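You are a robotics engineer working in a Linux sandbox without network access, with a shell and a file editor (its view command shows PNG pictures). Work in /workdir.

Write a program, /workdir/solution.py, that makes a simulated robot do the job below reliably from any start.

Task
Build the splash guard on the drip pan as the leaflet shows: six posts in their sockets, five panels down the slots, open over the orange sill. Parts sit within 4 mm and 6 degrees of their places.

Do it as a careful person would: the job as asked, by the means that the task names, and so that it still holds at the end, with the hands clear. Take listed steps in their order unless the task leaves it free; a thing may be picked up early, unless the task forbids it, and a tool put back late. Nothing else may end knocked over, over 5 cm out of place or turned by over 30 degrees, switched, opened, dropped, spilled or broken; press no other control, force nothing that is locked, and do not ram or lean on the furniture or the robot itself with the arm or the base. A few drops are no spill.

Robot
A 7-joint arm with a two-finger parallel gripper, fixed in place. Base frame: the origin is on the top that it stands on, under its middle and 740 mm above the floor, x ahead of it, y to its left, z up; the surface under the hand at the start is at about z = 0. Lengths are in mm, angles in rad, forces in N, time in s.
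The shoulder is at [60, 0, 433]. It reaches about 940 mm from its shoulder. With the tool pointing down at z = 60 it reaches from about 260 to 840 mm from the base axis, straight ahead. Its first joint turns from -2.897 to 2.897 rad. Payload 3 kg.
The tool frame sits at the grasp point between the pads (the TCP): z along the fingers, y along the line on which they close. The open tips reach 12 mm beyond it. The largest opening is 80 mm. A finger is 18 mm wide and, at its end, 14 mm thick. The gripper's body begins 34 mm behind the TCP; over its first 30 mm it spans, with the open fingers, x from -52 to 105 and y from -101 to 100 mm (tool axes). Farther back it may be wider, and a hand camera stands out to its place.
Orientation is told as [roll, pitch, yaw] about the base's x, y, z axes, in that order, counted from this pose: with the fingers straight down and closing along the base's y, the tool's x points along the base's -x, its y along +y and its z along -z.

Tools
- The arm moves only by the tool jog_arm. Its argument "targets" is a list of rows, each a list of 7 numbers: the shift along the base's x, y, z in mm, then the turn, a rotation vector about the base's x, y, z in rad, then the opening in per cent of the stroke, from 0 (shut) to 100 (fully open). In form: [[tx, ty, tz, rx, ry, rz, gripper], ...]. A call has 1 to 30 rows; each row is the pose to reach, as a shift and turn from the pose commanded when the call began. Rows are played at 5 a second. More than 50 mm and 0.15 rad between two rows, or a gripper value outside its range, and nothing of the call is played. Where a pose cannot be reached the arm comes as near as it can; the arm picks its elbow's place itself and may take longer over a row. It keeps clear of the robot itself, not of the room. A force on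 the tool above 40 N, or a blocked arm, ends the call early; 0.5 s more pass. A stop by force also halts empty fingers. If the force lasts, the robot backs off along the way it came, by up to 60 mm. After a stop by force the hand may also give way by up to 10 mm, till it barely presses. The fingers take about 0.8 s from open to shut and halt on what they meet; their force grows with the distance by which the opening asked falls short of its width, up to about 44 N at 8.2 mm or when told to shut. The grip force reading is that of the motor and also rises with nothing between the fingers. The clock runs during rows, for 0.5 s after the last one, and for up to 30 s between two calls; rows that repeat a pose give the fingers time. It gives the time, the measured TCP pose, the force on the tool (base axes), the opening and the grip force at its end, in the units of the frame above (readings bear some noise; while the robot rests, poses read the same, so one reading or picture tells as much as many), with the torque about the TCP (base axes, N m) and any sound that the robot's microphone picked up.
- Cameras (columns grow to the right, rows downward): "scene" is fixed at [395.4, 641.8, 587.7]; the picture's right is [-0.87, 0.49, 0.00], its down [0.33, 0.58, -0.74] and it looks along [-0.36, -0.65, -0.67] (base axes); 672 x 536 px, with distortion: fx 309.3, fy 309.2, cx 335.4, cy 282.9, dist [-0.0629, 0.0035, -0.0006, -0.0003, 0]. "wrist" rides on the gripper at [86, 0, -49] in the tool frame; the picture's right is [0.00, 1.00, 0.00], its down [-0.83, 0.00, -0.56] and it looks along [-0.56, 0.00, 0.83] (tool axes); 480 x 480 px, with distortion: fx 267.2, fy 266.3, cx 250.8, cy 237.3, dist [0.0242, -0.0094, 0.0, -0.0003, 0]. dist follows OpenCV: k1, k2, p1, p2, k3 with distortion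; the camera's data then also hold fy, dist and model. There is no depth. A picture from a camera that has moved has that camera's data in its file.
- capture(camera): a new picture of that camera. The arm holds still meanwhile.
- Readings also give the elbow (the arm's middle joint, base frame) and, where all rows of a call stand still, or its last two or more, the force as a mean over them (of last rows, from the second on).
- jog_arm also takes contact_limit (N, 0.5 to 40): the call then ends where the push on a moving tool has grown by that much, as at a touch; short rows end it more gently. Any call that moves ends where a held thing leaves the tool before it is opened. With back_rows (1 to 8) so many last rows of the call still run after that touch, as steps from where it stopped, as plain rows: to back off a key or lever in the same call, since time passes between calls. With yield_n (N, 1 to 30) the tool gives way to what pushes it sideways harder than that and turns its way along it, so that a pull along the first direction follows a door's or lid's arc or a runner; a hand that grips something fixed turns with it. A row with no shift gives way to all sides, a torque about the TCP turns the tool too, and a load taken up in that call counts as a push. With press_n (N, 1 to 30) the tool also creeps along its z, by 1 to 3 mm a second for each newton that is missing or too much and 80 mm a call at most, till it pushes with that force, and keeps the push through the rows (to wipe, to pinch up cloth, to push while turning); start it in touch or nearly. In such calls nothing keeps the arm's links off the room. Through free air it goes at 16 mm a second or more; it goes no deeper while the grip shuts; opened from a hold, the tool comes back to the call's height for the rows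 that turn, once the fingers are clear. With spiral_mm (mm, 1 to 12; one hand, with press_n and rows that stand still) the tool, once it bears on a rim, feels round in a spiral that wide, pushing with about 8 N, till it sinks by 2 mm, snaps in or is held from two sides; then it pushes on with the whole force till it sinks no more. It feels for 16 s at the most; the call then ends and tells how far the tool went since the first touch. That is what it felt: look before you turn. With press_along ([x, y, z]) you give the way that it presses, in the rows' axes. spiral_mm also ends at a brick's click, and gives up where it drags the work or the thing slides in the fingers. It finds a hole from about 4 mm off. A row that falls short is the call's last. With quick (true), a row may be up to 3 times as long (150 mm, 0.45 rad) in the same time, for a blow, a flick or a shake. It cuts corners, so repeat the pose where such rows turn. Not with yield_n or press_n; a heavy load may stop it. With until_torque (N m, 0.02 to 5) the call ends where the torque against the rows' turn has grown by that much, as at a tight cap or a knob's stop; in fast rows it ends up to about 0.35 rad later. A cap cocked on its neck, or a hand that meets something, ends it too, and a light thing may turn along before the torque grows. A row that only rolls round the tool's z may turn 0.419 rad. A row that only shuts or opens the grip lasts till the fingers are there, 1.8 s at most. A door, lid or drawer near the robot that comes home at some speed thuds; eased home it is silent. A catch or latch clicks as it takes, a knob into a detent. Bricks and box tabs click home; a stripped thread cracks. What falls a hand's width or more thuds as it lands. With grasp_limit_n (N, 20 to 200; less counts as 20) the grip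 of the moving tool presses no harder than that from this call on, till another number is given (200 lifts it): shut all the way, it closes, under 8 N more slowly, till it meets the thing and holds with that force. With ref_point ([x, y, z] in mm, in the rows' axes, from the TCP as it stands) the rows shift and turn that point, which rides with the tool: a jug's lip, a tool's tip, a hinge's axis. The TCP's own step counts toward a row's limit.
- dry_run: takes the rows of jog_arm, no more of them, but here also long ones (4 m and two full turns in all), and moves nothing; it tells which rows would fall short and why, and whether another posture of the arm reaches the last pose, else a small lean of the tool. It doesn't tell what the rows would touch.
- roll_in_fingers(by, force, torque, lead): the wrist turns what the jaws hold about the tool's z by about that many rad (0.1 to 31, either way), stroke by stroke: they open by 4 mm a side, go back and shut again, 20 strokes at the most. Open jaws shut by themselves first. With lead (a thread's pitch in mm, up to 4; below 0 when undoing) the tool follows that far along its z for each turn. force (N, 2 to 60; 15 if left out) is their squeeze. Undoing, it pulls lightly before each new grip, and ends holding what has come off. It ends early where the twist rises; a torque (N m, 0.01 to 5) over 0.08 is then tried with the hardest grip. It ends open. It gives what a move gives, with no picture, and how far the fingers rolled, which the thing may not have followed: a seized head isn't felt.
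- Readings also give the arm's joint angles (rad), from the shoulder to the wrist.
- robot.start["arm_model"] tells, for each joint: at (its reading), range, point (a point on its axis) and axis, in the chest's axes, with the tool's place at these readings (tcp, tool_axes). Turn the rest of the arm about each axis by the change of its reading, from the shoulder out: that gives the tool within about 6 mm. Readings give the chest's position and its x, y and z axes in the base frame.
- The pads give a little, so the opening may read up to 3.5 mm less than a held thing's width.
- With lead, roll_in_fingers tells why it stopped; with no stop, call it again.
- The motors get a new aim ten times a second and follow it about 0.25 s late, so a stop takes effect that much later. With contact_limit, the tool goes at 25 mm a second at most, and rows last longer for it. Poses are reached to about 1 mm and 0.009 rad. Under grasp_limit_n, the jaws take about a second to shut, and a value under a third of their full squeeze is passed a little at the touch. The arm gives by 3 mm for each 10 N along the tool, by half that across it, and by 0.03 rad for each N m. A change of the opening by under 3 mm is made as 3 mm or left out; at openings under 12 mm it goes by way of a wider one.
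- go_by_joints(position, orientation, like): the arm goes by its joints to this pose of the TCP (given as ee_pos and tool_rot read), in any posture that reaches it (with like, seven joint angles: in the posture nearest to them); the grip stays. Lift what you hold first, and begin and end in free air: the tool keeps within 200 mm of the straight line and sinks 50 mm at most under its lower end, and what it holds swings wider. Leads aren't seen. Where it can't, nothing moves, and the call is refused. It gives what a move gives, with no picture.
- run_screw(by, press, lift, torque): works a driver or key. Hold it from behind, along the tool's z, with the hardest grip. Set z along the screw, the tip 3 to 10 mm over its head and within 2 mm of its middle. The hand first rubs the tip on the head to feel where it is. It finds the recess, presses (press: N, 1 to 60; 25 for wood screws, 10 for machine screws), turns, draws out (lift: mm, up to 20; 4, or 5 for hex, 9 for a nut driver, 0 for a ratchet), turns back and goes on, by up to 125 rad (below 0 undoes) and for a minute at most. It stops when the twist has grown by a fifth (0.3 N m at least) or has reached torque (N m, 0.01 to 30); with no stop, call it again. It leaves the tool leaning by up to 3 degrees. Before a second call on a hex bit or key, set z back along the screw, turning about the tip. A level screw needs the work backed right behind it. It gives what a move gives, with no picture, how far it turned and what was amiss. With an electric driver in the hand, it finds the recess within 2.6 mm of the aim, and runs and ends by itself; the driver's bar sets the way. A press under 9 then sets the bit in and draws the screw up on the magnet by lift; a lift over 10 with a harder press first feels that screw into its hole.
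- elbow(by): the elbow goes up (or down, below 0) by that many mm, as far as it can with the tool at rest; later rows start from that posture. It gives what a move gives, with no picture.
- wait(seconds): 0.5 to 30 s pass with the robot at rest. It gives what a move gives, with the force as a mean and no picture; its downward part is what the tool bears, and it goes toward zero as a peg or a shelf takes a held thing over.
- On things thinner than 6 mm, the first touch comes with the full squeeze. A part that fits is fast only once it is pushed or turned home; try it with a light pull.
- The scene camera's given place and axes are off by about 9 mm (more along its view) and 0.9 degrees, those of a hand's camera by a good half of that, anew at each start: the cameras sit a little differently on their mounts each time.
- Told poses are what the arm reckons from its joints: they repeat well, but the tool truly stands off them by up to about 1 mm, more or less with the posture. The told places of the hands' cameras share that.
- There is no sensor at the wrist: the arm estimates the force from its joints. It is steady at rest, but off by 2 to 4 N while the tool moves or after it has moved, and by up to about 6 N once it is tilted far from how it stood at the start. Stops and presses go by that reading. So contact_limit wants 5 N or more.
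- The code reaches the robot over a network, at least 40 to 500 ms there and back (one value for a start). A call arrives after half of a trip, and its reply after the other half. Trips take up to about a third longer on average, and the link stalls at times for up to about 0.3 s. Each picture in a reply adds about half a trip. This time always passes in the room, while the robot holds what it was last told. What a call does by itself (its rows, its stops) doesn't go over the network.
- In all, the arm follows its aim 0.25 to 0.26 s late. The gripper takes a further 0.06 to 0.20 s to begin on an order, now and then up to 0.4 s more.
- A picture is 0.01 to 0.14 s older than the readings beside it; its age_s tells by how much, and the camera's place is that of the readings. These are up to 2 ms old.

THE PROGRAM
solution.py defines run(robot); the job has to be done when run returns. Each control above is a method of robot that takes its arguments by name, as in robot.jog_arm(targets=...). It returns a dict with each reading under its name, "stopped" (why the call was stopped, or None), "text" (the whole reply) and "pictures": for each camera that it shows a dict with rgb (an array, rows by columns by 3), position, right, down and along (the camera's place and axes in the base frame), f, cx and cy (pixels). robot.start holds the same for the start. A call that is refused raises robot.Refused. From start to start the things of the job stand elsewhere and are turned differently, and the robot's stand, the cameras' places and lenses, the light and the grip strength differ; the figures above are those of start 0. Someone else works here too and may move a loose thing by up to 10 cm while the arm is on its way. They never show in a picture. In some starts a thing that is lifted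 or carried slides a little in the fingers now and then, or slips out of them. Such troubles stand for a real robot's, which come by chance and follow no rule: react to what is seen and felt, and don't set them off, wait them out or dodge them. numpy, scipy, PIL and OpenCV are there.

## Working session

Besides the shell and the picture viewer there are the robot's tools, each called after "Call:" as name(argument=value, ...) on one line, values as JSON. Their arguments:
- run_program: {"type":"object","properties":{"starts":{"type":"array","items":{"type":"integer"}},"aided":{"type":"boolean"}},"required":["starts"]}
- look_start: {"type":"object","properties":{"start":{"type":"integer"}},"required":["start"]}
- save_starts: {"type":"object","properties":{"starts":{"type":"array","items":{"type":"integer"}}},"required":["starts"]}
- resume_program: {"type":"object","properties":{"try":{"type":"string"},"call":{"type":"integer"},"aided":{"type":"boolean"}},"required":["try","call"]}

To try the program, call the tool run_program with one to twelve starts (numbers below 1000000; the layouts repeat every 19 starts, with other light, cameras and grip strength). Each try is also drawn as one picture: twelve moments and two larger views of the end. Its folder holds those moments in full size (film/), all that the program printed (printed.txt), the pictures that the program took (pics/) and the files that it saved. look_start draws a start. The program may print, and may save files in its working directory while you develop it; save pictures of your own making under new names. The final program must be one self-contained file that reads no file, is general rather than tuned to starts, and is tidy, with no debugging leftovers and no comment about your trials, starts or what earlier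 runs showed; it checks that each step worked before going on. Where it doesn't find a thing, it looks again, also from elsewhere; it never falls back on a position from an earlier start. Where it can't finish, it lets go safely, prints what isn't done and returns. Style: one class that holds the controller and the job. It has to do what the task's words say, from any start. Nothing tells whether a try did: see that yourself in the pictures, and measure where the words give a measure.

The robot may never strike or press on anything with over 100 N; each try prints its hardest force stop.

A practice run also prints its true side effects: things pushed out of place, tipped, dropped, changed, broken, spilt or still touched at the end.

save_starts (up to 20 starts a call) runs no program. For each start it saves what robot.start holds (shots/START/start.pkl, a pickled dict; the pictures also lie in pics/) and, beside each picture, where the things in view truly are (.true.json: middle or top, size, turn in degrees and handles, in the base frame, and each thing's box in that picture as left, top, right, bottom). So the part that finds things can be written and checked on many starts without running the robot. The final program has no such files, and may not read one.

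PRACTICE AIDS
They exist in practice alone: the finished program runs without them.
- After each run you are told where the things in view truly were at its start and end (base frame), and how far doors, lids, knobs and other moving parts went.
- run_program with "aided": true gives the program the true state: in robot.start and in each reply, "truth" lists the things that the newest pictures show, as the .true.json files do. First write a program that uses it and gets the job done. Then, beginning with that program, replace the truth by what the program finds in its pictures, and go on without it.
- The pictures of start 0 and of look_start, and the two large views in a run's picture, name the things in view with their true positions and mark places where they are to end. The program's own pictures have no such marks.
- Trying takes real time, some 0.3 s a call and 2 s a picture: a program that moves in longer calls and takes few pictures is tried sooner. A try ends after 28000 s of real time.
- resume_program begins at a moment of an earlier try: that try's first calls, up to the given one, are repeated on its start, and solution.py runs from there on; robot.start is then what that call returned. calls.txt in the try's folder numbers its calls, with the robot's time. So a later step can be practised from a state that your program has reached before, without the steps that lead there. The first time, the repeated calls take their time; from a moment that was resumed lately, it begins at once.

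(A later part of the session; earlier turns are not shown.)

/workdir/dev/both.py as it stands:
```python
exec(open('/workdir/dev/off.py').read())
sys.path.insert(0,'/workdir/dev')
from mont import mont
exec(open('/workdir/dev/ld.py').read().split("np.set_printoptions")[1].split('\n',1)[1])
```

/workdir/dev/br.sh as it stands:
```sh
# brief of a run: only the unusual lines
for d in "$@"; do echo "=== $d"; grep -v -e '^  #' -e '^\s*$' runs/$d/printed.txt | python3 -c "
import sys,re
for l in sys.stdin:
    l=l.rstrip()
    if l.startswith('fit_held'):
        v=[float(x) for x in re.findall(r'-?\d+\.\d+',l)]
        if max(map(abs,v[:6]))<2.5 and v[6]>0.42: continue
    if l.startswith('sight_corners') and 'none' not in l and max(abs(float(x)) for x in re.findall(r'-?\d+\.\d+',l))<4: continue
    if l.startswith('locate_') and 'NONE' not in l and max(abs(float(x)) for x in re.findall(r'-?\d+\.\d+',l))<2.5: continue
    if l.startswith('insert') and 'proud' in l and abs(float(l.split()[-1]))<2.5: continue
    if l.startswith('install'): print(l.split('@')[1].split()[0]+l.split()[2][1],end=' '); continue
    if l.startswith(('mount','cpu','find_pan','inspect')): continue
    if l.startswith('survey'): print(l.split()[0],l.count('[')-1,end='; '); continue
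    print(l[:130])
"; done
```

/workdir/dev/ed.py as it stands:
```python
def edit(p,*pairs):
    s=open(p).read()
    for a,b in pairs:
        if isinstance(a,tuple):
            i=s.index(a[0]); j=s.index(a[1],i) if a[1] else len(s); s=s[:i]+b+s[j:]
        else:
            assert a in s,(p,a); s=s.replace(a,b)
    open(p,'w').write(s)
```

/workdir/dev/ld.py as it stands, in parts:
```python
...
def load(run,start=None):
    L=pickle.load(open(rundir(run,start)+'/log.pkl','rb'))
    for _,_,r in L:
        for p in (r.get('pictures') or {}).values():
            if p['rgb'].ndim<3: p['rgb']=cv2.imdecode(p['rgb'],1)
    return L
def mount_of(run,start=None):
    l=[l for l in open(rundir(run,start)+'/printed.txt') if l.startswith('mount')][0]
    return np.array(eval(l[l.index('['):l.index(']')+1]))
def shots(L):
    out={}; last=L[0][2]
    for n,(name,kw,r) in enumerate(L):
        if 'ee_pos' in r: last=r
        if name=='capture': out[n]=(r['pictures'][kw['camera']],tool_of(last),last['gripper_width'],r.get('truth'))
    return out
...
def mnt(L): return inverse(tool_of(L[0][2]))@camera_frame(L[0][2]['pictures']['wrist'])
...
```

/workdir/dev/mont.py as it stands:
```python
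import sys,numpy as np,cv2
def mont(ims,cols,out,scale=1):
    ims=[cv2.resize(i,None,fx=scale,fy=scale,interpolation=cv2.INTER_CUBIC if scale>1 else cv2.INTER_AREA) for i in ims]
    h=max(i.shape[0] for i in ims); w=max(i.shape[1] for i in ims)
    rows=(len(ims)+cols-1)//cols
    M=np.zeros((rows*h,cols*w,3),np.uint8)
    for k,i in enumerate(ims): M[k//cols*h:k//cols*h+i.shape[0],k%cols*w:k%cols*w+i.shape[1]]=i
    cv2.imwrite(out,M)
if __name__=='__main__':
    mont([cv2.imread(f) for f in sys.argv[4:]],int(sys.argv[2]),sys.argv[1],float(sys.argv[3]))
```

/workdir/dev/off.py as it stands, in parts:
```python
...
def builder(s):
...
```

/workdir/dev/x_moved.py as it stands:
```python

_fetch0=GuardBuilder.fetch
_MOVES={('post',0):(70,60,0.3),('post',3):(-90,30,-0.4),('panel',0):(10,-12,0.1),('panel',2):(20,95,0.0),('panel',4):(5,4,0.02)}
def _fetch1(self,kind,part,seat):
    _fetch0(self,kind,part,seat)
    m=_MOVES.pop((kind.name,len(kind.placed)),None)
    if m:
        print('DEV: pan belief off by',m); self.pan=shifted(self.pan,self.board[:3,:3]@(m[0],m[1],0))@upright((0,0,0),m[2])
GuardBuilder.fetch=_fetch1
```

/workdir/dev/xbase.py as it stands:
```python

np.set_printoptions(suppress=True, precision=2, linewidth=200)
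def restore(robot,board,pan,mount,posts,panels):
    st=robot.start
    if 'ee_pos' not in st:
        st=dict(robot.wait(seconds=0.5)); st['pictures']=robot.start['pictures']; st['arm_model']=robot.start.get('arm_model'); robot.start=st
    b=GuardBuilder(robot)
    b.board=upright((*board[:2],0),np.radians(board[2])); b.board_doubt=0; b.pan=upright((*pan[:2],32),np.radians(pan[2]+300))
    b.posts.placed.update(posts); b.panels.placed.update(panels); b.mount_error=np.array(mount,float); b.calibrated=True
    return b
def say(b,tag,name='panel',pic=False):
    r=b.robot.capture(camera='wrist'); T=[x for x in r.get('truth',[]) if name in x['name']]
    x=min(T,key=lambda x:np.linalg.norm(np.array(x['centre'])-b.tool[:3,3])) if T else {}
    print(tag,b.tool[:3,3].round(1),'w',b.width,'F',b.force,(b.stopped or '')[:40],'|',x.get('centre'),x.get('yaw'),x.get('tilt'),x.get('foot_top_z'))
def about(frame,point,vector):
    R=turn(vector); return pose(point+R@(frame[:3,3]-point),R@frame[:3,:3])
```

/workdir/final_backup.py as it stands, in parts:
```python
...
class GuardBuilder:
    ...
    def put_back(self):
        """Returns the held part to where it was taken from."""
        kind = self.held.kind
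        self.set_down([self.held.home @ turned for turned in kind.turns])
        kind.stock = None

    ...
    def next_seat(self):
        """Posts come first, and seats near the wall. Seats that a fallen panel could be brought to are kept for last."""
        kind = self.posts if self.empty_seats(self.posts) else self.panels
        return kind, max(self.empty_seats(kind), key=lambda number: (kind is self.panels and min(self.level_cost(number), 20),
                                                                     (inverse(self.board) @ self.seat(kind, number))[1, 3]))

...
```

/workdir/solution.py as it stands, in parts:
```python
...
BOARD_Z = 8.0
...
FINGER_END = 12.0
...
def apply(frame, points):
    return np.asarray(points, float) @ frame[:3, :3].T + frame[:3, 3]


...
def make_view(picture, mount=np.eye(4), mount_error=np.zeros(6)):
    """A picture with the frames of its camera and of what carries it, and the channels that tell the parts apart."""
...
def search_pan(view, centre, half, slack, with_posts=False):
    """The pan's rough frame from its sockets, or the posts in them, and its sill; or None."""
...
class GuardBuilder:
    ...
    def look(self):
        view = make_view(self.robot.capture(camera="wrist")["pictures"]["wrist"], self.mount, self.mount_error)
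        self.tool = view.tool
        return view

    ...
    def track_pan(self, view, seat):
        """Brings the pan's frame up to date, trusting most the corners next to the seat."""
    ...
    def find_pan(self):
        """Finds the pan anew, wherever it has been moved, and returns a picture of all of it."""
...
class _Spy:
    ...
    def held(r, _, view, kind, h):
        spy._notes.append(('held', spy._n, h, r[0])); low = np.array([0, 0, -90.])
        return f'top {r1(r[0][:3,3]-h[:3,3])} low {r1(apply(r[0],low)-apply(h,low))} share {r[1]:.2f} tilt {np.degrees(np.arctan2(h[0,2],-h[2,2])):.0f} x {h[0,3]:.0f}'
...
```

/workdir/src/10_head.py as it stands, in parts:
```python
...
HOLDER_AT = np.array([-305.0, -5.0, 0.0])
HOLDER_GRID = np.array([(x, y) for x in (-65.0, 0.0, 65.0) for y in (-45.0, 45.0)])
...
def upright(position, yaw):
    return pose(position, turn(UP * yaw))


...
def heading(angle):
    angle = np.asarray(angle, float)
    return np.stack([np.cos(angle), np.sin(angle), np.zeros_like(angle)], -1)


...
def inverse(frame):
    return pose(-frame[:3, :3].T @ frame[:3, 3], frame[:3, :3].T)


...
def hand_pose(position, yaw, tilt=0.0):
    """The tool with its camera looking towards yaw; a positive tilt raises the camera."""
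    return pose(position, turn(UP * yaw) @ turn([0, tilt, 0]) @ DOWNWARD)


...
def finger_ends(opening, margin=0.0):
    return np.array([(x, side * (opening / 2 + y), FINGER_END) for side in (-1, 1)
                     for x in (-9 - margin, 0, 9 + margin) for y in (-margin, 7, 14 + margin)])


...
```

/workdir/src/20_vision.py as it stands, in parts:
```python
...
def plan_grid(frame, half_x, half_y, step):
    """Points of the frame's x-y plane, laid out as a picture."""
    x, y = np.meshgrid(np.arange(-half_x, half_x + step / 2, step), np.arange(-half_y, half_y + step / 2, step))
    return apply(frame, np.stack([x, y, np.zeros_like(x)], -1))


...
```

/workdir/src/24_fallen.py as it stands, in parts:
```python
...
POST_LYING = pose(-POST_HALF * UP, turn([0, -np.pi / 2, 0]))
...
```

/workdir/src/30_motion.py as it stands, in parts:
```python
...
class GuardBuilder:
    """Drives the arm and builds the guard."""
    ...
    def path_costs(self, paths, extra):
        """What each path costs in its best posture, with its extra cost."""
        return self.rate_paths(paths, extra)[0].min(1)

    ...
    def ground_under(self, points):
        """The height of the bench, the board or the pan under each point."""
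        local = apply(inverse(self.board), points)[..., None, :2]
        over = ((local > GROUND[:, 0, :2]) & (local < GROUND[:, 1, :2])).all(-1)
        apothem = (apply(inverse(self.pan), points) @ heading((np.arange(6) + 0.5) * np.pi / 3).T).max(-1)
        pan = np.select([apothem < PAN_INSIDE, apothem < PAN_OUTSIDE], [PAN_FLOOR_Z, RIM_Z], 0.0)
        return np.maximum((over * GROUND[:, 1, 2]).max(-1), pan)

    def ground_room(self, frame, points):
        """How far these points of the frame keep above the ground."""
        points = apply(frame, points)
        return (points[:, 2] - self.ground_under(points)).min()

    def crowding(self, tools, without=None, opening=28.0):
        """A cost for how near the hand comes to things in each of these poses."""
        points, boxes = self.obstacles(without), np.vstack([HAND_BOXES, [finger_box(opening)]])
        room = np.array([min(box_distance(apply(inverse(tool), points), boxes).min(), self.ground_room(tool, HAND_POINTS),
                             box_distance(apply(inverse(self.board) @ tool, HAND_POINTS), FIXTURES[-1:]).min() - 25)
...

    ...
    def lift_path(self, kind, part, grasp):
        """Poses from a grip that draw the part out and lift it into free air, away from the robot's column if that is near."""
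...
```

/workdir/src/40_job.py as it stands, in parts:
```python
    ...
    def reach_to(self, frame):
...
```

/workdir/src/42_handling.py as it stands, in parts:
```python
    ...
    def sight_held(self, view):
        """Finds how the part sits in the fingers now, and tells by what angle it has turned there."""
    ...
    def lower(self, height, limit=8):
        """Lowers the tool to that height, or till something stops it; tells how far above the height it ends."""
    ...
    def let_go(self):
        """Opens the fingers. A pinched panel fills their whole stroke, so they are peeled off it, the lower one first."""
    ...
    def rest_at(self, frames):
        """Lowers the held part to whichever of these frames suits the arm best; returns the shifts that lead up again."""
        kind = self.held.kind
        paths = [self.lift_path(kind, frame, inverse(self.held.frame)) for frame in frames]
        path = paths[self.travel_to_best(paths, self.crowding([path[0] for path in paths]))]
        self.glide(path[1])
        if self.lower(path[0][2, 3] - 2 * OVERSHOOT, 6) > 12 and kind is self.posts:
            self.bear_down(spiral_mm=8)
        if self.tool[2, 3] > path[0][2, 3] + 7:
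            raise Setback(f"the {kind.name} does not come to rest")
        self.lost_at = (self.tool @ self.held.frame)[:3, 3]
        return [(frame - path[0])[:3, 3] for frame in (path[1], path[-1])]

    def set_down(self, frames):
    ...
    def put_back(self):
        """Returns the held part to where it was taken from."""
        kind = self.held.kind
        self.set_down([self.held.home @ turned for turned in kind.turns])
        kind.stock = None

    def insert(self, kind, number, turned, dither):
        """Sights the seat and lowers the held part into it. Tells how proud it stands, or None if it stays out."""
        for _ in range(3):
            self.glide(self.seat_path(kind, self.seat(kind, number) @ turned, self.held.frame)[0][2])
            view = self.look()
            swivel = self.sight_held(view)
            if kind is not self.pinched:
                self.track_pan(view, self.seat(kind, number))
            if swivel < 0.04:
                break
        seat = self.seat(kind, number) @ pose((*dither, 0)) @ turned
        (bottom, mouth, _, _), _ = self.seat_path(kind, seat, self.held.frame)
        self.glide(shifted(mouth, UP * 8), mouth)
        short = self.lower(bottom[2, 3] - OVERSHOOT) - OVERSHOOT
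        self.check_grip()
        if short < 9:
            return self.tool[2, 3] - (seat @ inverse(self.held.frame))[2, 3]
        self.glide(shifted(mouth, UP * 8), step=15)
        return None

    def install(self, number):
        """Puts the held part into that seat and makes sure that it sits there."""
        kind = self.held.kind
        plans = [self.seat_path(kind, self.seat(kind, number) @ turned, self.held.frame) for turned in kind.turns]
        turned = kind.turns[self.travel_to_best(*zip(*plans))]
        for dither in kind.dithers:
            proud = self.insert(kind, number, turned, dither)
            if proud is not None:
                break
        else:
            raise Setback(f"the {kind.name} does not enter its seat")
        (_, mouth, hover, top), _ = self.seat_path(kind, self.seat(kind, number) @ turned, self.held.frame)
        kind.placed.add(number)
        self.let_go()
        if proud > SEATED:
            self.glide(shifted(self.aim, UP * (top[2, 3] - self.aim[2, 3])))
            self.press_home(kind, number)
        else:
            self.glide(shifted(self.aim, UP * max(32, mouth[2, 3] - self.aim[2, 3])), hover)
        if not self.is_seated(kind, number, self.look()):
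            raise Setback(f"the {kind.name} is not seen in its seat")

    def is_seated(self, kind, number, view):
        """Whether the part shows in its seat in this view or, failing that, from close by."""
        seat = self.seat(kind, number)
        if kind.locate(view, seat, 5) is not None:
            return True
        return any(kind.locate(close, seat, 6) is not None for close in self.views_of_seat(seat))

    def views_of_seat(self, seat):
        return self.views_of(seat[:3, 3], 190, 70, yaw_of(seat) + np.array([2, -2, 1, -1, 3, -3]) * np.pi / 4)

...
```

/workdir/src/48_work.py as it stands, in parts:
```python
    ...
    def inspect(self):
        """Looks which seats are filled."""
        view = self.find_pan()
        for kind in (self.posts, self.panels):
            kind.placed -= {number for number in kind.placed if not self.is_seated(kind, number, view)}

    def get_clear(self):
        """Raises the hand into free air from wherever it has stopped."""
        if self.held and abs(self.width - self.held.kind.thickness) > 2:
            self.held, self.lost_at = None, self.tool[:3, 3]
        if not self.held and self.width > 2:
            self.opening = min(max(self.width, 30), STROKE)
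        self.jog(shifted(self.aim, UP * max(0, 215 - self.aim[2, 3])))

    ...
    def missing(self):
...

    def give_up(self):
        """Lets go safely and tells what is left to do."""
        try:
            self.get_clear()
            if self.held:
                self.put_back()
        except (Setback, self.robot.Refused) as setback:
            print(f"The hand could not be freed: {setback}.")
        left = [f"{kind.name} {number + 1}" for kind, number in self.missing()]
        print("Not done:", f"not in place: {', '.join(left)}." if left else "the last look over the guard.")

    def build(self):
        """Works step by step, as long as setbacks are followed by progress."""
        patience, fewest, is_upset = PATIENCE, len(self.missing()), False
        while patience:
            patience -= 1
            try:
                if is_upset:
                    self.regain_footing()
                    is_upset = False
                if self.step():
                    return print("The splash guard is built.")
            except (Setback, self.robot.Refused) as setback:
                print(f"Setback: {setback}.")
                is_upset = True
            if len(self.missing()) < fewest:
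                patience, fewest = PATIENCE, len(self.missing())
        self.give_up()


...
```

```bash
cd /workdir && python3 - <<'E'
exec(open('dev/ed.py').read())
edit('src/42_handling.py',
('''            swivel = self.sight_held(view)
            if kind is not self.pinched:
                self.track_pan(view, self.seat(kind, number))
            if swivel < 0.04:
                break
''','''            swivel = self.sight_held(view)
            moved_by = 0.0 if kind is self.pinched else self.track_pan(view, self.seat(kind, number))
            if swivel < 0.04 and moved_by < 6:
                break
'''),
('''        if not self.is_seated(kind, number, self.look()):
''','''        if not (self.shows_seated(kind, number, self.look()) or self.is_seated(kind, number)):
'''),
(("    def is_seated","    def views_of_seat"),
'''    def shows_seated(self, kind, number, view):
        seat = self.seat(kind, number)
        part = kind.locate(view, seat, 6)
        return part is not None and np.linalg.norm(apply(part, kind.corners) - apply(seat, kind.corners), axis=1).max() < 7

    def is_seated(self, kind, number):
        return any(self.shows_seated(kind, number, view) for view in self.views_of_seat(self.seat(kind, number)))

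'''),
("> 12 and kind is self.posts:","> 12 and kind is not self.pinched:"))
edit('src/48_work.py',
(('        """Looks which seats are filled."""',"    def get_clear"),
'''        """Looks which seats are filled: over the whole pan, and from close by wherever that comes as a surprise."""
        view = self.find_pan()
        for kind in (self.posts, self.panels):
            for number in range(len(kind.seats)):
                expected = number in kind.placed
                if self.shows_seated(kind, number, view) != expected and self.is_seated(kind, number) != expected:
                    kind.placed ^= {number}

'''),
(("    def give_up","    def build"),
'''    def release(self):
        """Sets the held part down on whatever lies below it."""
        if self.held:
            self.lower(BOARD_Z + FINGER_END, 6)
            self.let_go()

    def give_up(self):
        """Lets go safely and tells what is left to do."""
        for action in (self.get_clear, self.put_back, self.release, self.get_clear):
            try:
                action()
            except (Setback, self.robot.Refused) as setback:
                print(f"Setback: {setback}.")
        left = [f"{kind.name} {number + 1}" for kind, number in self.missing()]
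        print("Not done:", f"not in place: {', '.join(left)}." if left else "the last look over the guard.")

'''))
edit('src/42_handling.py',('''        """Returns the held part to where it was taken from."""
        kind = self.held.kind
        self.set_down([self.held.home @ turned for turned in kind.turns])
        kind.stock = None
''','''        """Returns the held part, if there is one, to where it was taken from."""
        if self.held:
            self.set_down([self.held.home @ turned for turned in self.held.kind.turns])
            self.posts.stock = self.panels.stock = None
'''))
E
cat > /tmp/a.py <<'E'
exec(open('/workdir/dev/both.py').read())
import re,time
from collections import Counter
C=Counter()
for d in sorted(glob.glob('/workdir/runs/0[2-9]*_start*')):
    if not os.path.exists(d+'/log.pkl') or 'RESUME=(' in open(d+'/solution.py').read(): continue
    t=open(d+'/printed.txt').read(); run,s=int(d.split('/')[-1][:3]),int(d.split('start')[1])
    try: L=load(run,s); S=shots(L); me=mount_of(run,s)
    except Exception as e: continue
    b=builder(s%19)[0]
    for k,n in enumerate(map(int,re.findall(r'find_pan@(\d+)',t))):
        if n not in S or not S[n][3]: continue
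        v=make_view(S[n][0],mnt(L),me); b.pan=search_pan(v,b.pan[:3,3],300,6,4)
        for kind in (b.posts,b.panels):
            for j in range(len(kind.seats)):
                tr=any(kind.name in x['name'] and np.linalg.norm(np.array(x['centre'][:2])-b.seat(kind,j)[:2,3])<8 for x in S[n][3])
                r=bool(b.shows_seated(kind,j,v)); C[kind.name,tr,r]+=1
                if r!=tr: print(run,s,n,kind.name,j,tr,end=' | ')
print(C)
E
python3 /tmp/a.py
```

```text
52 106 111 post 2 True | Counter({('post', True, True): 188, ('panel', False, False): 187, ('post', False, False): 165, ('panel', True, True): 108, ('post', True, False): 1})
```

```bash
cd /workdir && cat >> dev/x_moved.py <<'E'
_BACK={('post',1),('panel',1),('panel',3),('panel',4)}
def _fetch2(self,kind,part,seat):
    _fetch1(self,kind,part,seat)
    if (kind.name,len(kind.placed)) in _BACK:
        _BACK.remove((kind.name,len(kind.placed))); self.find_pan(); self.put_back()
GuardBuilder.fetch=_fetch2
E
python3 dev/mk.py extra=dev/x_moved.py
```

```text
DROPS=[]
STOP=99
RESUME=None
```

Call:
run_program(starts=[106,111], aided=true)

```text
start 106: the program ran to its end; ended at 644 s after 363 calls; force stops 0; side effects: none; picture: runs/053_start106/film.png
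truly, at the start (base frame, mm): hexagonal drip pan middle [529.0, 83.0, 27.0], turned -135.0 degrees; slotted corner post middle [755.0, 380.0, 60.0], turned -135.0 degrees; slotted corner post middle [709.0, 334.0, 60.0], turned -110.0 degrees; slotted corner post middle [663.0, 288.0, 60.0], turned -85.0 degrees; slotted corner post middle [819.0, 317.0, 60.0], turned -60.0 degrees; slotted corner post middle [773.0, 271.0, 60.0], turned -35.0 degrees; slotted corner post middle [727.0, 225.0, 60.0], turned -10.0 degrees; guard panel middle [246.0, -58.0, 48.0], turned -135.0 degrees; guard panel middle [280.0, -92.0, 48.0], turned -135.0 degrees; guard panel middle [314.0, -126.0, 48.0], turned -135.0 degrees; guard panel middle [348.0, -160.0, 48.0], turned -135.0 degrees; guard panel middle [382.0, -194.0, 48.0], turned -135.0 degrees
truly, at the end (base frame, mm): hexagonal drip pan middle [529.0, 83.0, 27.0], turned -135.0 degrees; slotted corner post middle [494.0, 213.0, 66.0], turned -135.0 degrees; slotted corner post middle [625.0, 178.0, 66.0], turned -75.0 degrees; slotted corner post middle [659.0, 48.0, 66.0], turned 105.0 degrees; slotted corner post middle [398.0, 118.0, 66.0], turned 165.0 degrees; slotted corner post middle [433.0, -12.0, 66.0], turned -135.0 degrees; slotted corner post middle [564.0, -48.0, 66.0], turned 165.0 degrees; guard panel middle [559.0, 195.0, 72.0], turned -15.0 degrees; guard panel middle [416.0, 52.0, 72.0], turned 105.0 degrees; guard panel middle [642.0, 112.0, 72.0], turned 105.0 degrees; guard panel middle [498.0, -30.0, 72.0], turned -15.0 degrees; guard panel middle [612.0, 0.0, 72.0], turned 45.0 degrees; splash guard kit board middle [529.0, 83.0, 14.0], turned -135.0 degrees; splash guard leaflet middle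 [718.0, -106.0, 133.0], turned -135.0 degrees

start 111: the program ran to its end; ended at 781 s after 454 calls; force stops 0; side effects: none; picture: runs/053_start111/film.png
truly, at the start (base frame, mm): hexagonal drip pan middle [433.0, -197.0, 27.0], turned 87.0 degrees; slotted corner post middle [803.0, -265.0, 60.0], turned 180.0 degrees; slotted corner post middle [738.0, -265.0, 60.0], turned -155.0 degrees; slotted corner post middle [673.0, -265.0, 60.0], turned -130.0 degrees; slotted corner post middle [803.0, -355.0, 60.0], turned -105.0 degrees; slotted corner post middle [738.0, -355.0, 60.0], turned -80.0 degrees; slotted corner post middle [673.0, -355.0, 60.0], turned -55.0 degrees; guard panel middle [133.0, -215.0, 48.0], turned 180.0 degrees; guard panel middle [133.0, -263.0, 48.0], turned 180.0 degrees; guard panel middle [133.0, -311.0, 48.0], turned 180.0 degrees; guard panel middle [133.0, -359.0, 48.0], turned 180.0 degrees; guard panel middle [133.0, -407.0, 48.0], turned 180.0 degrees; splash guard kit board middle [433.0, -315.0, 14.0], turned 180.0 degrees; splash guard leaflet middle [433.0, -583.0, 133.0], turned 180.0 degrees
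truly, at the end (base frame, mm): hexagonal drip pan middle [433.0, -198.0, 27.0], turned 87.0 degrees; slotted corner post middle [553.0, -137.0, 66.0], turned 27.0 degrees; slotted corner post middle [547.0, -271.0, 66.0], turned -153.0 degrees; slotted corner post middle [587.0, -315.0, 20.0], turned 165.0 degrees; slotted corner post middle [320.0, -125.0, 66.0], turned 27.0 degrees; slotted corner post middle [314.0, -260.0, 66.0], turned -153.0 degrees; slotted corner post middle [427.0, -333.0, 66.0], turned -93.0 degrees; guard panel middle [133.0, -215.0, 48.0], turned 180.0 degrees; guard panel middle [133.0, -263.0, 48.0], turned 180.0 degrees; guard panel middle [133.0, -311.0, 48.0], turned 180.0 degrees; guard panel middle [133.0, -359.0, 48.0], turned 180.0 degrees; guard panel middle [133.0, -407.0, 48.0], turned 180.0 degrees; splash guard kit board middle [433.0, -315.0, 14.0], turned 180.0 degrees; splash guard leaflet middle [433.0, -583.0, 133.0], turned 180.0 degrees
```

```bash
cd /workdir && sh dev/br.sh $(ls runs | grep ^053) | cut -c1-200
```

```text
=== 053_start106
survey_holder@5 6; survey_holder@18 6; DEV: pan belief off by (70, 60, 0.3)
sight_corners@32 none
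Setback: the pan is not where it was.
46o survey_holder@48 5; set_down@68 w=40.0
put_back@68 done
survey_holder@70 5; 89o 108o DEV: pan belief off by (-90, 30, -0.4)
sight_corners@122 none
Setback: the pan is not where it was.
137o survey_holder@140 2; 159o 179o survey_rack@182 5; fit_held@191 top [-2.2, 0.1, -0.3] low [-3.0, -0.4, -0.3] share 0.55 tilt -0 x 0
DEV: pan belief off by (10, -12, 0.1)
sight_corners@195 2:[2.7, -4.8]
Setback: the pan is not where it was.
207a survey_rack@209 4; set_down@228 w=22.0
put_back@228 done
survey_rack@230 4; 248a DEV: pan belief off by (20, 95, 0.0)
sight_corners@261 none
Setback: the pan is not where it was.
281a survey_rack@284 2; set_down@302 w=22.0
put_back@302 done
survey_rack@304 2; 322a DEV: pan belief off by (5, 4, 0.02)
set_down@340 w=22.0
put_back@340 done
survey_rack@342 1; 360a The splash guard is built.
=== 053_start111
survey_holder@4 6; survey_holder@18 6; ODD 26 ['stopped in row 6: the held thing left the tool; the commanded pose is now the measured one']
Setback: stopped in row 6: the held thing left the tool; the commanded pose is now the measured one.
survey_holder@35 5; DEV: pan belief off by (70, 60, 0.3)
sight_corners@49 none
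Setback: the pan is not where it was.
62o survey_holder@68 4; set_down@86 w=39.8
put_back@86 done
survey_holder@92 4; 110o 130o DEV: pan belief off by (-90, 30, -0.4)
sight_corners@144 none
Setback: the pan is not where it was.
158o survey_holder@164 1; fit_held@178 top [0.3, -0.0, -0.2] low [0.3, -0.0, -0.2] share 0.42 tilt 33 x 7
183o survey_holder@190 0; search_fallen@196 n=3 ([587.3, -319.6, 20.6], [0.0, 3.7, -105.5]) mark 0.64 truth ([587.0, -315.0, 20.0], 90, 165.0)
search_fallen@202 n=3 ([588.3, -320.2, 13.7], [0.0, 1.0, -103.3]) mark 0.78 truth ([587.0, -315.0, 20.0], 90, 165.0)
Setback: no posture of the arm gets there.
survey_holder@212 0; search_fallen@218 n=3 ([587.9, -318.9, 16.1], [0.0, 1.9, -103.9]) mark 0.87 truth ([587.0, -315.0, 20.0], 90, 165.0)
search_fallen@224 n=3 ([588.4, -313.2, 20.1], [0.0, -9.0, -106.9]) mark 0.84 truth ([587.0, -315.0, 20.0], 90, 165.0)
Setback: no posture of the arm gets there.
survey_holder@234 0; search_fallen@241 n=3 ([585.9, -318.3, 17.0], [0.0, 5.3, -108.3]) mark 0.85 truth ([587.0, -315.0, 20.0], 90, 165.0)
search_fallen@247 n=3 ([587.5, -317.8, 19.3], [0.0, -2.9, -104.0]) mark 0.73 truth ([587.0, -315.0, 20.0], 90, 165.0)
Setback: no posture of the arm gets there.
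survey_holder@257 0; search_fallen@263 n=3 ([587.4, -318.2, 19.3], [0.0, 2.9, -104.8]) mark 0.85 truth ([587.0, -315.0, 20.0], 90, 165.0)
search_fallen@269 n=3 ([587.7, -319.8, 20.0], [0.0, -4.5, 76.2]) mark 0.74 truth ([587.0, -315.0, 20.0], 90, 165.0)
Setback: no posture of the arm gets there.
survey_holder@279 0; search_fallen@285 n=3 ([587.1, -318.2, 19.3], [0.0, 3.7, -105.5]) mark 0.84 truth ([587.0, -315.0, 20.0], 90, 165.0)
search_fallen@291 n=3 ([588.1, -312.5, 18.3], [0.0, -9.9, -107.2]) mark 0.78 truth ([587.0, -315.0, 20.0], 90, 165.0)
Setback: no posture of the arm gets there.
survey_holder@301 0; search_fallen@307 n=3 ([586.4, -317.7, 15.4], [0.0, -2.5, -106.3]) mark 0.84 truth ([587.0, -315.0, 20.0], 90, 165.0)
search_fallen@313 n=3 ([585.7, -319.8, 15.5], [0.0, 3.3, -106.0]) mark 0.59 truth ([587.0, -315.0, 20.0], 90, 165.0)
search_fallen@319 n=3 ([588.2, -312.6, 19.7], [0.0, -13.7, -108.6]) mark 0.80 truth ([587.0, -315.0, 20.0], 90, 165.0)
Setback: no posture of the arm gets there.
survey_holder@329 0; search_fallen@335 n=3 ([587.9, -317.8, 20.4], [0.0, 1.2, -104.8]) mark 0.83 truth ([587.0, -315.0, 20.0], 90, 165.0)
search_fallen@341 n=3 ([585.9, -321.2, 17.3], [0.0, 8.1, -107.8]) mark 0.75 truth ([587.0, -315.0, 20.0], 90, 165.0)
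Setback: no posture of the arm gets there.
survey_holder@351 0; search_fallen@357 n=3 ([586.4, -318.3, 18.3], [0.0, 5.9, -107.4]) mark 0.85 truth ([587.0, -315.0, 20.0], 90, 165.0)
search_fallen@363 n=3 ([587.2, -318.1, 22.2], [0.0, -1.8, -105.5]) mark 0.68 truth ([587.0, -315.0, 20.0], 90, 165.0)
Setback: no posture of the arm gets there.
survey_holder@373 0; search_fallen@379 n=3 ([587.7, -319.8, 15.6], [0.0, 2.4, -104.0]) mark 0.85 truth ([587.0, -315.0, 20.0], 90, 165.0)
search_fallen@385 n=3 ([588.1, -319.8, 15.7], [0.0, 2.2, -103.2]) mark 0.78 truth ([587.0, -315.0, 20.0], 90, 165.0)
Setback: no posture of the arm gets there.
survey_holder@395 0; search_fallen@401 n=3 ([587.7, -316.7, 18.0], [0.0, -2.3, -105.7]) mark 0.86 truth ([587.0, -315.0, 20.0], 90, 165.0)
search_fallen@407 n=3 ([587.8, -314.1, 17.5], [0.0, -6.9, -107.0]) mark 0.91 truth ([587.0, -315.0, 20.0], 90, 165.0)
Setback: no posture of the arm gets there.
survey_holder@417 0; search_fallen@424 n=3 ([585.9, -318.4, 16.2], [0.0, 6.8, -108.3]) mark 0.85 truth ([587.0, -315.0, 20.0], 90, 165.0)
search_fallen@430 n=3 ([587.1, -319.0, 20.0], [0.0, -0.9, -104.2]) mark 0.70 truth ([587.0, -315.0, 20.0], 90, 165.0)
Setback: no posture of the arm gets there.
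survey_holder@440 0; search_fallen@446 n=3 ([587.3, -317.6, 17.3], [0.0, -0.9, -105.2]) mark 0.84 truth ([587.0, -315.0, 20.0], 90, 165.0)
search_fallen@452 n=3 ([587.6, -318.5, 20.6], [0.0, 6.4, -106.6]) mark 0.72 truth ([587.0, -315.0, 20.0], 90, 165.0)
Setback: no posture of the arm gets there.
put_back@453 done
Not done: not in place: post 2, panel 1, panel 2, panel 3, panel 4, panel 5.
```

```bash
cd /workdir && cat src/24_fallen.py; cat > dev/t_post.py <<'E'
exec(open('/workdir/dev/off.py').read())
def plans(b,lying,skews,detail=False):
    kind,opening=b.posts,36.
    part = lying @ inverse(POST_LYING); best=np.inf
    for skew in skews:
        opening=36+abs(skew)*45
        styles = list(product((37, 20, 0, -20), [(np.pi, -0.31), (np.pi, -0.14), (0, 0.66), (np.pi, 0), (0, 0), (0, 0.35),(0, -0.31), (np.pi, 0.35), (np.pi, 0.55)]))
        grasps = [POST_LYING @ hand_pose((offset, 0, 3 + 5 * abs(tilt)), yaw+skew, tilt) for offset, (yaw, tilt) in styles]
        paths = [b.lift_path(kind, part, grasp) for grasp in grasps]
        costs = b.crowding([path[0] for path in paths], opening=opening)
        g=np.array([b.ground_room(path[0], finger_ends(opening)) for path in paths])
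        if detail: print(costs.reshape(4,-1).round(0),g.reshape(4,-1).round(0),sep='\n')
        costs[g<0]=np.inf
        if np.isfinite(costs).any():
            best=min(best,b.path_costs(paths,costs).min(),500)
            if best<500: return best
    return best
if len(sys.argv)==1:
    b=builder(16)[0]; b.posts.placed={0,2,3,4,5}; b.posts.stock=[]
    l=upright((587,-318,20),np.radians(-105)); print(plans(b,l,[0],True),plans(b,l,[.4,-.4]),plans(b,l,[.8,-.8]))
else:
    rng=np.random.default_rng(int(sys.argv[1])); from collections import Counter; C=Counter()
    for i in range(150):
        s=rng.integers(19); b=builder(s)[0]; b.posts.stock=[]
        for _ in range(5): b.posts.placed.add(b.next_seat()[1])
        while 1:
            p=HOLDER_AT+(*HOLDER_GRID[rng.integers(6)],0)+rng.uniform(45,150)*heading(rng.uniform(0,7))
            l=b.board@upright(p,rng.uniform(0,7)); g=b.ground_under(plan_grid(l,50,10,5).reshape(-1,3))
            if np.ptp(g)<9 and g.max()<30: break
        l[2,3]=g.max()+12
        r=[plans(b,l,sk) for sk in ([0],[0,.4,-.4],[0,.4,-.4,.8,-.8])]
        key=tuple('ok' if x<500 else 'reach' if x==500 else 'block' for x in r); C[key]+=1
        if key[-1]!='ok': print(s,p[:2].round(0),g.max(),round(b.reach_to(l)),key[-1],end=' | ')
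    print(C)
E
python3 dev/t_post.py; time python3 dev/t_post.py 1
```

```text
# ---------------------------------------------------------------- a part that has fallen
# Its lying frame is in its middle: x along it (a post's from foot to top), y across it, z up.
# POST_LYING and PANEL_LYING place that frame in the part's own.
# Its rim is a list of sides; on a round part, a sample's z tells how far a slanting view moves it along x.

POST_HALF = (POST_BODY + POST_FOOT) / 2
POST_LYING = pose(-POST_HALF * UP, turn([0, -np.pi / 2, 0]))
PANEL_LYING = pose(-PANEL_HEIGHT / 2 * UP, turn([np.pi / 2, 0, 0]))
PANEL_FACE = plan_grid(pose(), 60, 40, 10).reshape(-1, 3)
PRESS_POINTS = np.array([(0, 0, 0), (44, 0, 0), (-44, 0, 0), (0, 26, 0), (0, -26, 0)], float)
POST_RIM = [segment((-30, POST_RADIUS, 0), (48, POST_RADIUS, 0), (0, 1, 0), 18),
            segment((-30, -POST_RADIUS, 0), (48, -POST_RADIUS, 0), (0, -1, 0), 18),
            segment((POST_HALF, -5, 11), (POST_HALF, 5, 11), (1, 0, 0), 6),
            np.concatenate([segment((-50, 7, -4), (-41, 7, -8), (0, 1, 0), 6),
                            segment((-50, -7, -4), (-41, -7, -8), (0, -1, 0), 6),
                            segment((-POST_HALF, -2, -4), (-POST_HALF, 2, -4), (-1, 0, 0), 3)])]
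PANEL_RIM = [moved(half, side) for half in HALVES for side in (
    segment((-EDGE_HALF, PANEL_HEIGHT / 2, 0), (EDGE_HALF, PANEL_HEIGHT / 2, 0), (0, 1, 0), 18),
    segment((PANEL_LENGTH / 2, -36, 0), (PANEL_LENGTH / 2, 36, 0), (1, 0, 0), 12))]


def rim_pixels(view, kind, trials, points):
    """For each trial frame: where the view shows these points of a part that lies there."""
    along, across, slant = trials[:, :3, 0], trials[:, :3, 1], 0.0
    if kind.is_round:
        sight = trials[:, :3, 3] - view.frame[:3, 3]
        across = np.cross(along, sight)
        length = np.linalg.norm(across, axis=1, keepdims=True) + 1e-9
        across, slant = across / length, np.abs((along * sight).sum(1, keepdims=True)) / length
    return project(view, trials[:, None, :3, 3] + points @ np.stack([along, across, slant * along], 1))


def rim_colour(view, kind, image, trials, reach):
    """For each trial frame and each side of the rim: how much, up to 1, the part's colour stands out there."""
    sides = [side[1::3] for side in kind.rim]
    rim = np.concatenate(sides)
    inner, outer = (rim_pixels(view, kind, trials, rim[:, 0] + way * reach * rim[:, 2]) for way in (-1, 1))
    steps = np.tanh((sample(image, inner) - sample(image, outer)) / kind.rim_contrast)
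    return edge_means(steps * in_picture(view, outer), sides)


def rim_sharpness(view, kind, image, trials, reach):
    """For each trial frame and each side of the rim: how clearly, up to 1, an edge of any colour runs there."""
    rim = np.concatenate(kind.rim)
    on = rim_pixels(view, kind, trials, rim[:, 0])
    along = rim_pixels(view, kind, trials, rim[:, 0] + rim[:, 1]) - on
    along *= reach / (np.linalg.norm(along, axis=2, keepdims=True) + 1e-9)
    over, beside = (np.linalg.norm(sample(image, on + way) - sample(image, on - way), axis=2)
                    for way in (along[..., ::-1] * (1, -1), along))
    return edge_means(np.tanh(np.maximum(over - beside, 0) / 0.12) * in_picture(view, on), kind.rim)


def resting_frames(kind, centre, half, count, random):
    """A spread of the ways in which a part may have come to rest: flat, aslant, leaning or on edge."""
    roll, pitch = np.where(random.random((2, count)) < [[0.6], [0.15]], random.uniform(-1.75, 1.75, (2, count)),
                           0.3 * random.normal(size=(2, count)) * random.random((2, count)))
    frames = np.tile(np.eye(4), (count, 1, 1))
    frames[:, :3, :3] = Rotation.from_euler("xyz", np.c_[roll, pitch, random.uniform(-np.pi, np.pi, count)]).as_matrix()
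    frames[:, :2, 3] = centre[:2] + random.uniform(-half, half, (count, 2))
    frames[:, 2, 3] = np.abs(frames[:, 2, :3]) @ kind.extent + kind.thickness / 2 + random.triangular(0, 8, 36, count)
    return frames


def search_fallen(views, kind, centre, half, is_free, random):
    """The frame of a part that two of the views show near the centre, where is_free allows, and its mark."""
    images = {rim_colour: [cv2.GaussianBlur(getattr(view, kind.channel), (0, 0), 1.0) for view in views],
              rim_sharpness: [np.log(cv2.GaussianBlur(view.rgb, (0, 0), 0.9) + 15) for view in views]}
    count = 20000

    def outcome(test, trials, reach, strictness=0.25):
        """How the test turns out in the best views; the stricter, the more the worst side counts."""
        sides = np.array([np.vstack([test(view, kind, image, trials[k:k + count], reach) for k in range(0, len(trials), count)])
                          for view, image in zip(views, images[test])])
        each = np.sort((1 - strictness) * sides.mean(2) + strictness * sides.min(2), 0)
        return 0.5 * each[-2] + 0.5 * np.maximum(each[-3:], 0).mean(0)

    def marks(trials, reach, strictness=0.25):
        colour = outcome(rim_colour, trials, max(reach, 3.0))
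        return colour if reach > 5 else 0.4 * colour + 0.6 * outcome(rim_sharpness, trials, max(reach, 1.5), strictness)

    trials = resting_frames(kind, centre, half, 60000 + int(6 * half ** 2), random)
    for reach, keep in ((11.0, 2000), (9.0, 1000), (7.0, 500), (5.0, 200), (3.5, 80), (2.5, 30), (1.5, 15), (1.0, 8)):
        trials = trials[is_free(trials)]
        if not len(trials):
            return None, 0.0
        trials = trials[np.argsort(-marks(trials, reach))[:100 * keep]]
        cells = np.c_[trials[:, :3, 3] / 50, np.abs(trials[:, :3, 0]), np.abs(trials[:, :3, 2]) * (not kind.is_round)]
        kept = trials[np.sort(np.unique(np.round(1.25 * cells), axis=0, return_index=True)[1])[:keep]]
        kept = np.concatenate([kept, kept @ HALVES[1]])
        scatter = reach * random.normal(size=(count, 6)) * random.uniform(0.05, 1, (count, 1))
        trials = kept[random.integers(len(kept), size=count)]
        trials[:, :3, :3] = trials[:, :3, :3] @ turn(scatter[:, 3:] * (0.025, 0.018, 0.015))
        trials[:, :3, 3] += 0.8 * scatter[:, :3]
        trials = np.concatenate([kept, trials])
    final = marks(kept, 2.5, 1.0)
    best = kept[final.argmax()]
    along, normal = best[:3, 0], UP if kind.is_round else best[:3, 2] * np.sign(best[2, 2])
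    across = np.cross(normal, along) / np.linalg.norm(np.cross(normal, along))
    return pose(best[:3, 3], np.c_[along, across, np.cross(along, across)]), final.max()


[[ 0.  0.  1.  0.  3.  3. inf inf inf]
 [ 0.  1.  3.  3.  3.  3. inf inf inf]
 [ 3. inf  3. inf inf  3. inf inf inf]
 [inf inf inf inf inf inf inf inf inf]]
[[2. 3. 3. 3. 3. 2. 2. 2. 3.]
 [2. 3. 3. 3. 3. 2. 2. 2. 3.]
 [2. 3. 3. 3. 3. 2. 2. 2. 3.]
 [2. 3. 3. 3. 3. 2. 2. 2. 3.]]
500 500 11.88616460249554
8 [-228.  163.] 8.0 756 reach | 15 [-437.  149.] 8.0 929 reach | 17 [-210.  166.] 8.0 744 reach | 3 [-166.   44.] 8.0 648 block | 12 [-507.  -25.] 0.0 931 reach | 7 [-415.  103.] 8.0 893 reach | 11 [-297.  136.] 8.0 800 reach | 9 [-473. -107.] 8.0 879 reach | 11 [-295.  131.] 8.0 796 reach | 1 [-178.   56.] 8.0 584 reach | 17 [-260.  148.] 8.0 775 reach | 16 [-286.  158.] 8.0 811 reach | 4 [-344.  112.] 8.0 834 reach | 9 [-223.  155.] 8.0 748 reach | 10 [-476.   29.] 8.0 870 reach | 13 [-277.  185.] 0.0 810 block | 13 [-282.  145.] 8.0 791 reach | 14 [-121.   15.] 8.0 502 block | 7 [-395.  136.] 8.0 890 reach | 18 [-237.  175.] 8.0 769 reach | 17 [-410.  181.] 8.0 920 reach | 13 [-196.    0.] 8.0 647 block | 9 [-293.  136.] 8.0 797 reach | 12 [-488.   11.] 0.0 923 reach | 17 [-350.  171.] 8.0 864 reach | 15 [-188.   -5.] 8.0 637 block | 15 [-449. -169.] 8.0 846 reach | 17 [-299.  170.] 8.0 819 reach | 4 [-113.  -18.] 8.0 570 block | 12 [-322.  165.] 8.0 836 reach | 16 [-277.  168.] 8.0 810 reach | 17 [-412.   91.] 8.0 881 reach | 13 [-356.   94.] 8.0 832 reach | 17 [-286.  119.] 8.0 782 reach | 15 [-107.   49.] 8.0 593 block | 15 [-510.  -87.] 0.0 919 reach | 17 [-133.  101.] 8.0 643 reach | 15 [-154.   61.] 8.0 639 reach | 18 [-289.  111.] 8.0 773 reach | 3 [-319.  101.] 8.0 808 reach | 18 [-325.  112.] 8.0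 804 reach | 13 [-335.  103.] 8.0 817 reach | 12 [-457.   99.] 0.0 926 reach | 8 [-400.  122.] 8.0 884 reach | 9 [-433.  122.] 8.0 914 reach | 8 [-321.  -97.] 8.0 733 block | 9 [-446.  -57.] 8.0 865 reach | 8 [-429.  -74.] 8.0 843 reach | 8 [-285.  182.] 8.0 815 reach | 17 [-408.  147.] 8.0 902 reach | 12 [-382.  184.] 0.0 897 reach | 17 [-374.  104.] 8.0 853 reach | Counter({('ok', 'ok', 'ok'): 87, ('reach', 'reach', 'reach'): 39, ('block', 'block', 'block'): 8, ('reach', 'ok', 'ok'): 6, ('reach', 'reach', 'ok'): 4, ('block', 'block', 'reach'): 3, ('block', 'reach', 'reach'): 2, ('block', 'ok', 'ok'): 1})
real	8m44.619s
user	8m14.209s
sys	0m12.093s
```

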